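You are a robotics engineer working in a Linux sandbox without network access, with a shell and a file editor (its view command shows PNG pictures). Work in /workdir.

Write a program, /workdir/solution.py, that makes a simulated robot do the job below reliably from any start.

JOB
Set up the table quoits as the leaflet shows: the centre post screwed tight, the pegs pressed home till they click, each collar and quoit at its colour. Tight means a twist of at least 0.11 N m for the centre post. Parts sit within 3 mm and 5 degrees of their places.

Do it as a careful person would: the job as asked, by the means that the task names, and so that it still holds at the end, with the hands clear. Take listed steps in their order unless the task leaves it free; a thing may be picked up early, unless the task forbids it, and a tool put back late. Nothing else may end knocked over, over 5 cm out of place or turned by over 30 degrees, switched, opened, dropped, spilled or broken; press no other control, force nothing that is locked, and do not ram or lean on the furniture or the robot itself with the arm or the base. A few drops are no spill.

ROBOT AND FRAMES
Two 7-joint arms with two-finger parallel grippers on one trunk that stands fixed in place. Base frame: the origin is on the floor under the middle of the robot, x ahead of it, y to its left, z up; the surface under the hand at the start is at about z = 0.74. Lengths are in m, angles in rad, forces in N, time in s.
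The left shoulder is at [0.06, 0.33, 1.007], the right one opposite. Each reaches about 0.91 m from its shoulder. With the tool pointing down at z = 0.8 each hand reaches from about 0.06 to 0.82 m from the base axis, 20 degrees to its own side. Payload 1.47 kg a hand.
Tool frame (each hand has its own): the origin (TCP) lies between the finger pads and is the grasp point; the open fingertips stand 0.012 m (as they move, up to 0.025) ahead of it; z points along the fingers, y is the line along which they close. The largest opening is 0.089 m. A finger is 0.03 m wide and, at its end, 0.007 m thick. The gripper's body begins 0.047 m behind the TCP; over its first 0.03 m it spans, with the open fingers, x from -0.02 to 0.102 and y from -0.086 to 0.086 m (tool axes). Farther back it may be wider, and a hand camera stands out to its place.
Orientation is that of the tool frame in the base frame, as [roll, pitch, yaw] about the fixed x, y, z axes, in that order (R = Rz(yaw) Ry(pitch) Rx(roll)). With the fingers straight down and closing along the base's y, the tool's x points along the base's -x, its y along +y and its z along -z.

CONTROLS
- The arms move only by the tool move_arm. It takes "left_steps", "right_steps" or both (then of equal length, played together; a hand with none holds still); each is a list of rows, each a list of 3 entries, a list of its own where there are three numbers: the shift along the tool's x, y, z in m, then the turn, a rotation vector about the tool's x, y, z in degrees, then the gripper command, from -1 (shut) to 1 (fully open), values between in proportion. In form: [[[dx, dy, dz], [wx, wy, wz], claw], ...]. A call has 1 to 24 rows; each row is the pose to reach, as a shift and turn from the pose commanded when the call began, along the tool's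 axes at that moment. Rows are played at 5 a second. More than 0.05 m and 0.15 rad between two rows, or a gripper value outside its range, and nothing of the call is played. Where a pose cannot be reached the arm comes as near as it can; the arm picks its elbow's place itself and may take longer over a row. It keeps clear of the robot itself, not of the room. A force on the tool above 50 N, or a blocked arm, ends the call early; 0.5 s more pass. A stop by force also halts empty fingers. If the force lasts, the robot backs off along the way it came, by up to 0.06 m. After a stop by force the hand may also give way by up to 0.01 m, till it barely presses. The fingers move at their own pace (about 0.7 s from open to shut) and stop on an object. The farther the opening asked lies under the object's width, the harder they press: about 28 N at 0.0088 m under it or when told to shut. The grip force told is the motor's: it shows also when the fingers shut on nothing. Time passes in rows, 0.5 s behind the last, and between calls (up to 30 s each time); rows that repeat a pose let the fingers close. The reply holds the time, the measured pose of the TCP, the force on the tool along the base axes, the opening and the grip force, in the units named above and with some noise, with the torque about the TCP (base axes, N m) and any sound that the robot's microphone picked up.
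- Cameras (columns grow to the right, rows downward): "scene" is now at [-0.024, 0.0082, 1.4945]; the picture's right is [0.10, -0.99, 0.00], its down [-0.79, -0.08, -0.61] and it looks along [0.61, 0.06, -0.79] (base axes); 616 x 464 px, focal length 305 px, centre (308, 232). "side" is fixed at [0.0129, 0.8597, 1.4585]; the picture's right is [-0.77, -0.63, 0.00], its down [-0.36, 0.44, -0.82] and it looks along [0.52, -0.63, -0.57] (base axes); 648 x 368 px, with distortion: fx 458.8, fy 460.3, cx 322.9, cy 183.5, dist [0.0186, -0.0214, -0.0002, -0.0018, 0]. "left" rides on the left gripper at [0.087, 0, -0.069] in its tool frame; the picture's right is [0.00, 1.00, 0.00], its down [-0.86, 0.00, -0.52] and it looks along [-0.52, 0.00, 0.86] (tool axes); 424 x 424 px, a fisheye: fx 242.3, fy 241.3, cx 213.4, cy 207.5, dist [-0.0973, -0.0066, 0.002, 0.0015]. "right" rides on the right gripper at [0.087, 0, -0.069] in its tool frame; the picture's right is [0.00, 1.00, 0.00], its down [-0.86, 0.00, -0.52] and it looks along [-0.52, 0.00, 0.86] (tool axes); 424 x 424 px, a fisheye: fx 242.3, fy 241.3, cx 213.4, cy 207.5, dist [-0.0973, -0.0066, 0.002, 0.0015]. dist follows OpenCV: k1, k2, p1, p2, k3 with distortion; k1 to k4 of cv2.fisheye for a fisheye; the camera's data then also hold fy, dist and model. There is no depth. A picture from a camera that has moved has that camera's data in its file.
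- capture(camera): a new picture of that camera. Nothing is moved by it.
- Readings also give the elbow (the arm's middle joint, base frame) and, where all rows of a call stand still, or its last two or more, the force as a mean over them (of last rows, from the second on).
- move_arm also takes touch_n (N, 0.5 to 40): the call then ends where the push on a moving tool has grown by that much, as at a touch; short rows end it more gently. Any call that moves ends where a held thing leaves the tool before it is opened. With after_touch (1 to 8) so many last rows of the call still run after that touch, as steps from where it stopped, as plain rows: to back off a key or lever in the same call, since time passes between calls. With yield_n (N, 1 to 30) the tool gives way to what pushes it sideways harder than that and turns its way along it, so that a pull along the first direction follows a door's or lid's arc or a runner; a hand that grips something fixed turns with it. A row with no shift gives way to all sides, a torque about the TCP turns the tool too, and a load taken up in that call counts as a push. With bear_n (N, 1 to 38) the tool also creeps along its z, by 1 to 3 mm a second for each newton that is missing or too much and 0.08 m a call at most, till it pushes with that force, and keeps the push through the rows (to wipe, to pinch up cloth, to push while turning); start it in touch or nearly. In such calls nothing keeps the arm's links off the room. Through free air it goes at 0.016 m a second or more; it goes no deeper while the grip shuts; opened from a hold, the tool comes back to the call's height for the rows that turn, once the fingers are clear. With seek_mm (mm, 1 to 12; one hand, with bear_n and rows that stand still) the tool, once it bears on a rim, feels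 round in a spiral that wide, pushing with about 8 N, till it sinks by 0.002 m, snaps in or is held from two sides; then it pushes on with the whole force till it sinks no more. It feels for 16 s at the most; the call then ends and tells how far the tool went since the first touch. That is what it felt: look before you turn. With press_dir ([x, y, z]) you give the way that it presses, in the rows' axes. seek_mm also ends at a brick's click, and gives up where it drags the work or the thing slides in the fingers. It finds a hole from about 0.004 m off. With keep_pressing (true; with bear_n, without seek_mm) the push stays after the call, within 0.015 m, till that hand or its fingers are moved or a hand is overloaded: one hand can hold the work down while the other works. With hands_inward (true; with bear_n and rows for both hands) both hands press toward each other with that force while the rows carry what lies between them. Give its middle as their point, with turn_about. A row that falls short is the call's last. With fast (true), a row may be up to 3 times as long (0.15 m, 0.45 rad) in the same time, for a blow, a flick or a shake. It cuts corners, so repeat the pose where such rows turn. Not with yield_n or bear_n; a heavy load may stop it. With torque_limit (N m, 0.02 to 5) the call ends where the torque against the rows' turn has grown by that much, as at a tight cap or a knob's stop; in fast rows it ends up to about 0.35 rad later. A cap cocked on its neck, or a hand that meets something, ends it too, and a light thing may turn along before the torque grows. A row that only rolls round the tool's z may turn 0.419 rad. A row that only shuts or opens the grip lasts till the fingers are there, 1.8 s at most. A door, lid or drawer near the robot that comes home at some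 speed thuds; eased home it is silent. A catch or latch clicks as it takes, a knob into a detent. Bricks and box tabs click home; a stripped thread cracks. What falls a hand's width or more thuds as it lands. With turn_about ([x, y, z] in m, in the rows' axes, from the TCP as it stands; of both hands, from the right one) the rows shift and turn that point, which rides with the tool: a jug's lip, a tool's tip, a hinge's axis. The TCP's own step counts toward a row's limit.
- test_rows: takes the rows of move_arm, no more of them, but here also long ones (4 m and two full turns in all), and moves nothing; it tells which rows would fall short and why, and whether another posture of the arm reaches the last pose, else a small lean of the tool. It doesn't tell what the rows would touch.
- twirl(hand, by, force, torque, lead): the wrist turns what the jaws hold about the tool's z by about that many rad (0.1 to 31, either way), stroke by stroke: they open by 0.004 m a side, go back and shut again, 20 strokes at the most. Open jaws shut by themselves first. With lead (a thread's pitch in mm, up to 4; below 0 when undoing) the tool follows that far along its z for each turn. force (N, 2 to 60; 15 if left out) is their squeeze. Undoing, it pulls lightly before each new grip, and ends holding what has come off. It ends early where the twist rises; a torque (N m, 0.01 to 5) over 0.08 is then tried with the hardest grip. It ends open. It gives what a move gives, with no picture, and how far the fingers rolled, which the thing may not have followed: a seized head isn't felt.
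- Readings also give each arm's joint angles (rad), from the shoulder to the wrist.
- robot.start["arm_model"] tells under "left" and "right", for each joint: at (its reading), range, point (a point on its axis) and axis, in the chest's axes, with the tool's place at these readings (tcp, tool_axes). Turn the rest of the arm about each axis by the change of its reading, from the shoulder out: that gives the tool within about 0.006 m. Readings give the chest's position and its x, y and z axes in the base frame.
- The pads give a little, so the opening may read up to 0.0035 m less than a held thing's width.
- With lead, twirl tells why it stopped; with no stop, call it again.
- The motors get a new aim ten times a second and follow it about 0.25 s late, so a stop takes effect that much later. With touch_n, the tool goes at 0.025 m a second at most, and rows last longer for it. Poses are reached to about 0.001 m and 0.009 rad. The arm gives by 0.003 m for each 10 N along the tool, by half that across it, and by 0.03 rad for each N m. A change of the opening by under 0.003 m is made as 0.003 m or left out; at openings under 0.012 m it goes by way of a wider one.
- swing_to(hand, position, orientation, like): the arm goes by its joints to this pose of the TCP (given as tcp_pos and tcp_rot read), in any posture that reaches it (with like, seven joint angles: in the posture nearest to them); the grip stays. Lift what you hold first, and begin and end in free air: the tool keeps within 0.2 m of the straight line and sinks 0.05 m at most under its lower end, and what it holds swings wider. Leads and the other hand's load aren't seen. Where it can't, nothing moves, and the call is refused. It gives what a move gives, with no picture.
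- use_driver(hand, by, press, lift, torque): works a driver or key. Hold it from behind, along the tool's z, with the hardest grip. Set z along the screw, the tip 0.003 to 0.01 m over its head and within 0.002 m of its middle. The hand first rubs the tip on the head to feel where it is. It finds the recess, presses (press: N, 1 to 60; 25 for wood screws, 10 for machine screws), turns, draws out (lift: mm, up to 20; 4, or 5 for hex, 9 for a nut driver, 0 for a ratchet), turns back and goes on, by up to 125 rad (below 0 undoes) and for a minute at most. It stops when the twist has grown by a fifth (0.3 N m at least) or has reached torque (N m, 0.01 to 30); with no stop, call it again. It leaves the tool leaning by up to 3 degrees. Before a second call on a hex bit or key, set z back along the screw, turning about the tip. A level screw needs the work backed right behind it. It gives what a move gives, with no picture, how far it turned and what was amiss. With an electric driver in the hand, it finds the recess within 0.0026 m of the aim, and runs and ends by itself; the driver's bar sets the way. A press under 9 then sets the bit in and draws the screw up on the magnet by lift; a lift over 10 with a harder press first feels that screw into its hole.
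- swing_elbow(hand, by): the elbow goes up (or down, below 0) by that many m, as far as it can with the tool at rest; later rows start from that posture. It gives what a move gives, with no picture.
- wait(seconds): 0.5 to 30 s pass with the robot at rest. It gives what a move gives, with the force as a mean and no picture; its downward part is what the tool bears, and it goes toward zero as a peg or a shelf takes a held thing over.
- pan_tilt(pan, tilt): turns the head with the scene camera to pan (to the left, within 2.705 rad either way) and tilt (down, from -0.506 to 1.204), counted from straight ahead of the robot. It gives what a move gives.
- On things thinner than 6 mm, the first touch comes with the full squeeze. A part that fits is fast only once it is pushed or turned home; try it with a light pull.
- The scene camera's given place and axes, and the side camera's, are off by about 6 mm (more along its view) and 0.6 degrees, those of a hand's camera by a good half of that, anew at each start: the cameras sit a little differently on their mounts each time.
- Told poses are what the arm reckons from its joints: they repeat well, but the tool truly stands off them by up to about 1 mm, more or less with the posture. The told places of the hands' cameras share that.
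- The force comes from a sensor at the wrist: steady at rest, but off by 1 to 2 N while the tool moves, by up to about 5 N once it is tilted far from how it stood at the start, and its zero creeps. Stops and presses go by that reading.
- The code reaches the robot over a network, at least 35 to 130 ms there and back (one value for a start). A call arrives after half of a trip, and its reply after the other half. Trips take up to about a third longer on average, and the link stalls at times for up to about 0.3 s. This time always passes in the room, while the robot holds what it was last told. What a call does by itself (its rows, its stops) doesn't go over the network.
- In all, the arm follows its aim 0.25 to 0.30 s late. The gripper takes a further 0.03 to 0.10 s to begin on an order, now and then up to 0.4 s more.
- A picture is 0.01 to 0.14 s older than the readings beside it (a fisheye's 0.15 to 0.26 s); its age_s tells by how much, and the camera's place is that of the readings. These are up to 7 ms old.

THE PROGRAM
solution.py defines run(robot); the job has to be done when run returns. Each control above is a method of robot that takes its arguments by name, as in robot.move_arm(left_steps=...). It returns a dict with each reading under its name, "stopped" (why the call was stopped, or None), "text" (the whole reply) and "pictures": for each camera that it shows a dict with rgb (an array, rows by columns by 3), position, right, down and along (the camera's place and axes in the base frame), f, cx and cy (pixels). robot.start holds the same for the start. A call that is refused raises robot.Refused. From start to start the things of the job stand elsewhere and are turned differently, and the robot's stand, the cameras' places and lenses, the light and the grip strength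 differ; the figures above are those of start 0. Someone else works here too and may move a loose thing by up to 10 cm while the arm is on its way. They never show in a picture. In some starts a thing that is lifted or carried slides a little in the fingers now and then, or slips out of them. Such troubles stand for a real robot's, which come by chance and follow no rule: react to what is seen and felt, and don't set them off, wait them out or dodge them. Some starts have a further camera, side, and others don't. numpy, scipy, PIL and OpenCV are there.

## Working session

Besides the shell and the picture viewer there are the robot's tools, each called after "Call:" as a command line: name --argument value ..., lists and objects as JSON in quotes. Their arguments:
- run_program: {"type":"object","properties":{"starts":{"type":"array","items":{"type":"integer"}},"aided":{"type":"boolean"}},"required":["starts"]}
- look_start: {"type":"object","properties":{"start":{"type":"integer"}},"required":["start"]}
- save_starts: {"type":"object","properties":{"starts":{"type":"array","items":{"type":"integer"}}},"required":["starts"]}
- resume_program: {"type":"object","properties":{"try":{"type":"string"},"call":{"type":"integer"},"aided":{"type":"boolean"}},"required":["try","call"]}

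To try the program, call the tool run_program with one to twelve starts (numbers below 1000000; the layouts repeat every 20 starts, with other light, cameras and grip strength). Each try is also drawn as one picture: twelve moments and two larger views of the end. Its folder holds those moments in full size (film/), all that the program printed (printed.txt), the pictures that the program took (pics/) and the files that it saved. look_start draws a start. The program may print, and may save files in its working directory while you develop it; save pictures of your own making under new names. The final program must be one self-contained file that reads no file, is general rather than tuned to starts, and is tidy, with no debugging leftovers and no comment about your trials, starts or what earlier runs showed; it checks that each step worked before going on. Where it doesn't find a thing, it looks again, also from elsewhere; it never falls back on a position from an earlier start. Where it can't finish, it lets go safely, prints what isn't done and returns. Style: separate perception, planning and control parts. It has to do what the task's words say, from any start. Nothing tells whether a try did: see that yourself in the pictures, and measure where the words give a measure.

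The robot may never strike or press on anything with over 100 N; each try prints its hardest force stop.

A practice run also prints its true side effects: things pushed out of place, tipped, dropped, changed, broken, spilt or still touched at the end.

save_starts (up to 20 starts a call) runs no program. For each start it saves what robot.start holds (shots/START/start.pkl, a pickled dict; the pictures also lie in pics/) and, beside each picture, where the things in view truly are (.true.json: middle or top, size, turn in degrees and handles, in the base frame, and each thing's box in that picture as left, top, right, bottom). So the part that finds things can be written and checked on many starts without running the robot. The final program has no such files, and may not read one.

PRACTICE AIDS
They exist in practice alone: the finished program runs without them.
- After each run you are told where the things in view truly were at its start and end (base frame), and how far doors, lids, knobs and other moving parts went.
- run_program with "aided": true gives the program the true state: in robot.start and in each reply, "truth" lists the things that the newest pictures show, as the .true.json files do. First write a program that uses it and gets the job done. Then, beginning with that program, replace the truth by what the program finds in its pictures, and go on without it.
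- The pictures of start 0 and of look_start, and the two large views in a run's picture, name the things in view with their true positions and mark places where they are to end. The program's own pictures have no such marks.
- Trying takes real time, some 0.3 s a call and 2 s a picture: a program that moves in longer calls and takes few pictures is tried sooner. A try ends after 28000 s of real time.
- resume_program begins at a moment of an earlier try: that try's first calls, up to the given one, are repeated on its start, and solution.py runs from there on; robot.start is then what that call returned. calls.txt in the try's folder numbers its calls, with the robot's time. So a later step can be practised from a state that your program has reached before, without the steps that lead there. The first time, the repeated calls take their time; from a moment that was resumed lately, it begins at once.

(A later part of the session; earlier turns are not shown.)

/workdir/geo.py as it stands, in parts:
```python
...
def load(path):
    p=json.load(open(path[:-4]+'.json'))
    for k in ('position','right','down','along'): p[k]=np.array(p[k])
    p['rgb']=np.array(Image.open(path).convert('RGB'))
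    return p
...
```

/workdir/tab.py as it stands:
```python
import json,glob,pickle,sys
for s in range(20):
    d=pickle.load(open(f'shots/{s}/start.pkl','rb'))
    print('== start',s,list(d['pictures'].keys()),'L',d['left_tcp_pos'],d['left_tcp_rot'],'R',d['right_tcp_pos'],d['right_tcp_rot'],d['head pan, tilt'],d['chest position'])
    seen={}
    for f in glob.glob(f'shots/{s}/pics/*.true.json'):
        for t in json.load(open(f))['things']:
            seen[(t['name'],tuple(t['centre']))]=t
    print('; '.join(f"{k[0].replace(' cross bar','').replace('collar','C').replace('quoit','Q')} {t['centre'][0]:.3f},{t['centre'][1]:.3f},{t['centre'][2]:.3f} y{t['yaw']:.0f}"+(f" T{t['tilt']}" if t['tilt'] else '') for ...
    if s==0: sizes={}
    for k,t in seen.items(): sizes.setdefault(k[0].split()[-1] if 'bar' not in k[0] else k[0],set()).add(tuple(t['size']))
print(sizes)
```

```bash
cd /workdir && ls runs/011_start0/pics runs/011_start0/film; df -h . | tail -1; python3 tab.py | grep '^==' | cut -c1-230; python3 - <<'E'
import pickle
d=pickle.load(open('shots/0/start.pkl','rb'))
print(d.keys()); print(d['text'][:1500])
for j in d['arm_model']['left']['joints'] if 'joints' in d['arm_model']['left'] else d['arm_model']['left'].items(): print(j)
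E
```

```text
runs/011_start0/film:
00_0s.png
01_6s.png
02_14s.png
03_14s.png
04_19s.png
05_26s.png
06_34s.png
07_42s.png
08_48s.png
09_48s.png
10_54s.png
11_57s.png

runs/011_start0/pics:
000_left.json
000_left.png
000_right.json
000_right.png
000_scene.json
000_scene.png
000_side.json
000_side.png
008_right.json
008_right.png
011_right.json
011_right.png
013_right.json
013_right.png
017_right.json
017_right.png
019_right.json
019_right.png
021_left.json
021_left.png
024_left.json
024_left.png
026_left.json
026_left.png
030_left.json
030_left.png
/dev/vda        252G  1.5G   80G   2% /
== start 0 ['scene', 'right', 'left', 'side'] L [0.3625, 0.1485, 1.1287] [-3.142, -0.002, 3.142] R [0.4423, -0.1373, 1.0461] [3.14, 0.0, 3.14] [0.105, 0.913] [-0.0, -0.0001, 1.0071]
== start 1 ['scene', 'right', 'left', 'side'] L [0.4409, 0.6784, 1.0049] [-3.142, 0.0, -3.14] R [0.431, -0.1679, 1.0254] [3.141, 0.0, -3.14] [-0.079, 0.841] [-0.0001, -0.0001, 1.007]
== start 2 ['scene', 'right', 'left', 'side'] L [0.2859, 0.6611, 1.0729] [3.141, 0.0, -3.14] R [0.3893, -0.042, 1.0868] [3.141, 0.0, 3.141] [0.185, 0.855] [0.0003, 0.0, 1.0069]
== start 3 ['scene', 'right', 'left', 'side'] L [0.3145, 0.6394, 1.089] [-3.141, 0.0, 3.142] R [0.3711, -0.1254, 1.0832] [3.142, 0.0, 3.141] [0.211, 0.693] [-0.0, -0.0, 1.007]
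== start 4 ['scene', 'right', 'left', 'side'] L [0.4142, 0.2072, 1.0825] [-3.137, 0.002, -3.135] R [0.3725, -0.1209, 1.0889] [-3.142, 0.0, 3.141] [0.166, 0.908] [0.0001, 0.0003, 1.0069]
== start 5 ['scene', 'right', 'left', 'side'] L [0.3787, 0.2659, 1.126] [3.138, 0.002, -3.14] R [0.4841, -0.1023, 1.0424] [-3.141, 0.002, 3.14] [0.12, 0.869] [-0.0001, -0.0002, 1.0069]
== start 6 ['scene', 'right', 'left', 'side'] L [0.3083, 0.6441, 1.0569] [-3.142, 0.0, -3.141] R [0.4474, -0.1202, 1.0383] [3.141, 0.0, -3.142] [0.234, 1.021] [0.0, -0.0001, 1.0068]
== start 7 ['scene', 'right', 'left', 'side'] L [0.3971, 0.2377, 1.1037] [3.141, 0.002, 3.141] R [0.4437, -0.1308, 1.03] [3.141, 0.0, 3.14] [0.065, 0.901] [-0.0002, 0.0, 1.007]
== start 8 ['scene', 'right', 'left', 'side'] L [0.4017, 0.231, 1.0946] [3.14, 0.002, -3.138] R [0.4798, -0.0985, 1.0723] [3.141, 0.0, 3.142] [0.187, 0.913] [0.0001, -0.0002, 1.0072]
== start 9 ['scene', 'right', 'left', 'side'] L [0.3341, 0.6216, 1.0875] [-3.142, -0.002, -3.14] R [0.3732, -0.1182, 1.0685] [-3.142, 0.0, 3.141] [0.124, 0.944] [0.0001, -0.0001, 1.007]
== start 10 ['scene', 'right', 'left', 'side'] L [0.3118, 0.6415, 1.042] [-3.14, 0.0, -3.141] R [0.3838, -0.0777, 1.0693] [3.141, 0.0, -3.141] [-0.005, 0.653] [-0.0002, -0.0001, 1.007]
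== start 11 ['scene', 'right', 'left', 'side'] L [0.3165, 0.6377, 1.1097] [-3.141, 0.0, -3.141] R [0.3766, -0.1088, 1.0644] [3.14, 0.0, 3.14] [0.164, 0.878] [-0.0001, 0.0, 1.0069]
== start 12 ['scene', 'right', 'left', 'side'] L [0.3626, 0.2876, 1.0981] [3.141, -0.002, 3.142] R [0.38, -0.0943, 1.0976] [3.142, 0.0, -3.141] [0.159, 0.901] [0.0001, 0.0001, 1.0071]
== start 13 ['scene', 'right', 'left', 'side'] L [0.4398, 0.1448, 1.025] [-3.14, -0.002, -3.138] R [0.4022, -0.2298, 1.0695] [3.14, 0.002, -3.14] [0.037, 0.901] [-0.0001, -0.0001, 1.0069]
== start 14 ['scene', 'right', 'left', 'side'] L [0.3317, 0.6241, 1.0648] [-3.14, 0.0, 3.141] R [0.4386, -0.1478, 1.0416] [-3.142, 0.0, -3.141] [0.229, 1.018] [-0.0, -0.0, 1.007]
== start 15 ['scene', 'right', 'left', 'side'] L [0.3597, 0.5968, 1.095] [3.138, 0.004, -3.14] R [0.3616, -0.1514, 1.1236] [-3.142, -0.001, -3.142] [0.052, 0.932] [0.0001, -0.0, 1.007]
== start 16 ['scene', 'right', 'left', 'side'] L [0.3432, 0.613, 1.0284] [-3.142, 0.0, -3.142] R [0.4378, -0.1503, 1.0698] [-3.142, 0.0, -3.142] [0.051, 0.913] [0.0, -0.0002, 1.007]
== start 17 ['scene', 'right', 'left', 'side'] L [0.4106, 0.2139, 1.0249] [-3.141, 0.002, -3.14] R [0.365, -0.1429, 1.1112] [3.141, 0.0, 3.142] [0.133, 0.88] [0.0, 0.0, 1.007]
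== start 18 ['scene', 'right', 'left', 'side'] L [0.4293, 0.1712, 1.0745] [3.14, 0.0, 3.14] R [0.4063, -0.2219, 1.1034] [-3.142, 0.0, 3.142] [-0.072, 0.878] [-0.0001, 0.0001, 1.007]
== start 19 ['scene', 'right', 'left', 'side'] L [0.3139, 0.6396, 1.0647] [3.141, 0.0, 3.141] R [0.3823, -0.0847, 1.0658] [-3.142, 0.0, -3.14] [0.065, 0.916] [0.0, -0.0, 1.0071]
dict_keys(['stopped', 'text', 't', 'left_tcp_pos', 'left_tcp_rot', 'left_force', 'left_torque', 'left_gripper_width', 'left_gripper_force', 'left_joint angles', 'left_elbow', 'right_tcp_pos', 'right_tcp_rot', 'right_force', 'right_torque', 'right_gripper_width', 'right_gripper_force', 'right_joint angles', 'right_elbow', 'chest position', 'chest axes', 'head pan, tilt', 'pictures', 'arm_model'])
t: 0.0
left_tcp_pos: [0.3625, 0.1485, 1.1287]
left_tcp_rot: [-3.142, -0.002, 3.142]
left_force: [0.1, 0.0, 0.0]
left_torque: [0.0, 0.01, 0.0]
left_gripper_width: 0.0888
left_gripper_force: 0.1
left_joint angles: [1.084, -0.443, -0.4, 1.963, -0.168, 1.592, -2.426]
left_elbow: [0.04, 0.4121, 1.292]
right_tcp_pos: [0.4423, -0.1373, 1.0461]
right_tcp_rot: [3.14, 0.0, 3.14]
right_force: [0.0, 0.0, 0.1]
right_torque: [0.0, 0.0, 0.01]
right_gripper_width: 0.0888
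right_gripper_force: 0.1
right_joint angles: [1.049, -0.204, -0.529, 2.0, -0.105, 1.319, -2.583]
right_elbow: [0.075, -0.3561, 1.3033]
chest position: [-0.0, -0.0001, 1.0071]
chest axes: [[1.0, 0.0, 0.0], [0.0, 1.0, 0.0], [0.0, 0.0, 1.0]]
head pan, tilt: [0.105, 0.913]
('at', [1.08402, -0.44384, -0.40055, 1.96315, -0.16755, 1.59209, -2.42548])
('range', [[-3.05433, 3.05433], [-2.02458, 2.05949], [-3.05433, 3.05433], [-0.05236, 3.15905], [-3.05433, 3.05433], [-1.65806, 3.10669], [-3.05433, 3.05433]])
('point', [[0.06, 0.33, 0.0], [0.06, 0.33, 0.0], [0.0011, 0.4412, 0.2646], [0.0397, 0.4122, 0.2854], [0.3055, 0.1984, 0.3687], [0.3055, 0.1984, 0.3687], [0.3627, 0.1486, 0.2716]])
('axis', [[0.0, 0.0, -1.0], [0.8838, 0.4678, 0.0], [0.2009, -0.3795, -0.9031], [0.6492, 0.742, -0.1674], [-0.7547, 0.6557, -0.0202], [0.6559, 0.7549, -0.0006], [0.0013, -0.0003, 1.0]])
('slides', [False, False, False, False, False, False, False])
('tcp', [0.3625, 0.1486, 0.1218])
('tool_axes', [[-1.0, -0.0007, 0.0013], [-0.0007, 1.0, 0.0003], [-0.0013, 0.0003, -1.0]])
```

```bash
cd /workdir && for r in 009 010; do echo == $r; tail -42 runs/${r}_start0/printed.txt | cut -c1-220; done; sed -n '/^def run/,$p' runs/010_start0/solution.py
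```

```text
== 009
touch right t 72.6 p [0.6036, -0.0818, 0.7832] a [ 0.0009  0.6066 -0.0026] F [-1.0, -0.1, -0.4] T [0.05, -0.12, -0.09] w 0.0 22.3 ["stopped in row 7 (right hand): the force on the tool changed by as much as was asked; th
bear right t 74.2 p [0.6039, -0.0816, 0.783] a [ 0.0019  0.6126 -0.002 ] F [-6.2, -3.3, 13.1] T [0.11, 0.1, -0.03] w 0.0 22.3 []
    [('lower cross bar', [0.603, 0.044, 0.757], -91.0, 0), ('centre post', [0.603, 0.044, 0.806], -88.0, 0)]
tw left t 135.7 p [0.6029, 0.0457, 0.8378] a [-3.117   0.0065  0.0052] F [0.0, 0.0, 0.2] T [-0.01, 0.0, 0.01] w 0.0275 0.0 ['fingers rolled: 21.118', 'strokes: 7']
[-3.2, -1.4, 11.7]
    [('lower cross bar', [0.603, 0.045, 0.757], -90.0, 0), ('centre post', [0.603, 0.045, 0.802], 140.0, 0)]
tw left t 148.1 p [0.6037, 0.0468, 0.8377] a [-3.049   0.0067 -0.0014] F [0.0, -0.3, 0.0] T [0.04, -0.01, 0.0] w 0.0275 0.1 ['fingers rolled: 0.995', 'strokes: 2']
[-3.1, -1.3, 11.6]
    [('lower cross bar', [0.603, 0.045, 0.757], -90.0, 0), ('centre post', [0.603, 0.045, 0.802], 83.0, 0)]
right go [ 0.603  -0.1116  0.8298] err [-1.8     1.0514 -7.8081] [-0.01   0.    -0.002] t 149.3 [0.382, 0.522, -0.188, 1.854, 0.935, 0.874, -0.433]
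    [('lower cross bar', [0.602, 0.044, 0.757], -91.0, 0), ('centre post', [0.602, 0.044, 0.802], 83.0, 0)]
grip left t 162.0 p [0.6256, 0.3146, 0.8203] a [0.004  0.0016 0.003 ] F [0.0, 0.2, 0.3] T [-0.01, -0.02, 0.0] w 0.0141 27.8 []
up left t 163.0 p [0.6257, 0.3145, 0.8246] a [0.004  0.0016 0.003 ] F [0.1, 0.1, -0.1] T [-0.02, 0.01, 0.01] w 0.0141 27.8 []
up left t 164.4 p [0.6253, 0.3138, 0.8602] a [-0.003   0.0016  0.003 ] F [0.2, -0.2, -0.2] T [0.04, 0.01, 0.01] w 0.0141 27.9 []
touch left t 171.2 p [0.6034, 0.134, 0.8263] a [ 1.576   0.     -0.0036] F [0.2, -0.1, 0.2] T [0.03, 0.02, 0.01] w 0.0141 28.2 ["stopped in row 9 (left hand): the force on the tool changed by as much as was asked; the co
== 010
[0.6036, 0.134, 0.8268] [0.0, -0.2, 2.5] [] []
[0.6036, 0.134, 0.8257] [-0.8, 0.2, 4.6] [] []
[0.6037, 0.134, 0.8253] [-1.4, 0.4, 6.1] [] []
[0.6037, 0.1338, 0.8233] [-1.4, 0.3, 6.0] [] []
[0.6038, 0.1338, 0.8229] [-2.1, 0.5, 7.4] [] []
[0.6043, 0.134, 0.8225] [-2.3, 0.5, 8.8] [] []
[0.6042, 0.1339, 0.8223] [-2.4, 0.9, 10.3] [] []
[0.6041, 0.1336, 0.8219] [-2.9, 1.2, 11.9] [] []
[0.6041, 0.1334, 0.8215] [-3.6, 1.2, 13.4] [] []
[0.6043, 0.1332, 0.8208] [-4.5, 0.7, 15.4] [] []
[0.6044, 0.1332, 0.8207] [-4.9, 0.8, 16.8] [] []
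[0.6041, 0.1334, 0.8171] [-4.1, 1.1, 13.2] ['heard: snap'] []
0.2 215.8 [0.6022, 0.045, 0.8368] the twist at the wrist rose to the torque asked for ['fingers rolled: 3.316', 'strokes: 3', 'stopped: the twist at the wrist rose to the torque asked for']
    [('lower cross bar', [0.602, 0.045, 0.757], -90.0, 0), ('centre post', [0.602, 0.044, 0.802], -93.0, 0)]
0.2 242.2 [0.6062, 0.0435, 0.8377] the twist at the wrist rose to the torque asked for ['fingers rolled: 3.142', 'strokes: 4', 'stopped: the twist at the wrist rose to the torque asked for']
    [('lower cross bar', [0.606, 0.044, 0.757], -92.0, 0), ('centre post', [0.606, 0.044, 0.802], -91.0, 0)]
0.3 297.6 [0.6118, 0.0443, 0.838] None ['fingers rolled: 6.004', 'strokes: 8']
    [('lower cross bar', [0.612, 0.044, 0.757], -94.0, 0), ('centre post', [0.612, 0.044, 0.802], -99.0, 0)]
0.45 324.9 [0.6165, 0.0445, 0.8388] None ['fingers rolled: 6.004', 'strokes: 4']
    [('lower cross bar', [0.62, 0.042, 0.757], -98.0, 0), ('centre post', [0.62, 0.042, 0.802], -103.0, 0)]
0.7 350.4 [0.6208, 0.0416, 0.8391] it turns too hard, or the strokes slip, at about 0.21 N m ['fingers rolled: 3.019', 'strokes: 4', 'stopped: it turns too hard, or the strokes slip, at about 0.21 N m']
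    [('lower cross bar', [0.621, 0.042, 0.757], -98.0, 0), ('centre post', [0.621, 0.042, 0.802], -104.0, 0)]
def run(robot):
    b=Bot(robot); h='left'
    b.call('wait',seconds=0.5); b.claw[h]=-1; b.claw['right']=-1
    def st(n=('post','lower')): 
        T=b.truth(None,h); print('   ',brief([t for t in T if any(k in t['name'] for k in n)]))
    def ex(r): return [l[:90] for l in r['text'].split('\n') if not l.startswith(('t:','left_','right_','chest','head','left joints','right joints'))]
    for i in range(12):
        r=b.rel(h,[0,0,-0.0015],n=1,hold=2); print(r['left_tcp_pos'],r['left_force'],ex(r),[k for k in r if 'sound' in k])
    b.shot(h); b.grip(h,0.035); b.rel(h,[0,0,0.07],n=2); b.shot(h)
    b.go(h,[0.6025,0.0445,0.9],att(1.5)); b.go(h,[0.6025,0.0445,0.837],att(1.5),w=0.027)
    a=att(0,0.6,np.pi/2); z=mat(a)[:,2]; P=np.array([0.603,0.044-0.112,0.76])-0.024*z
    b.go('right',P+[0,-0.05,0.1],a,w=0); b.go('right',P+[0,0,0.015],a)
    b.rel('right',[0,0,-0.02],n=10,touch_n=3)
    d=mat(a).T@[0,0,-1.]
    b.rel('right',[0,0,0],n=5,bear_n=12,keep_pressing=True,press_dir=list(map(float,d)))
    for tq in (0.2,0.2,0.3,0.45,0.7):
        r=b.call('twirl',hand=h,by=6,force=15,torque=tq,lead=1.0); print(tq,r['t'],r['left_tcp_pos'],r['stopped'],ex(r)); st()
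```

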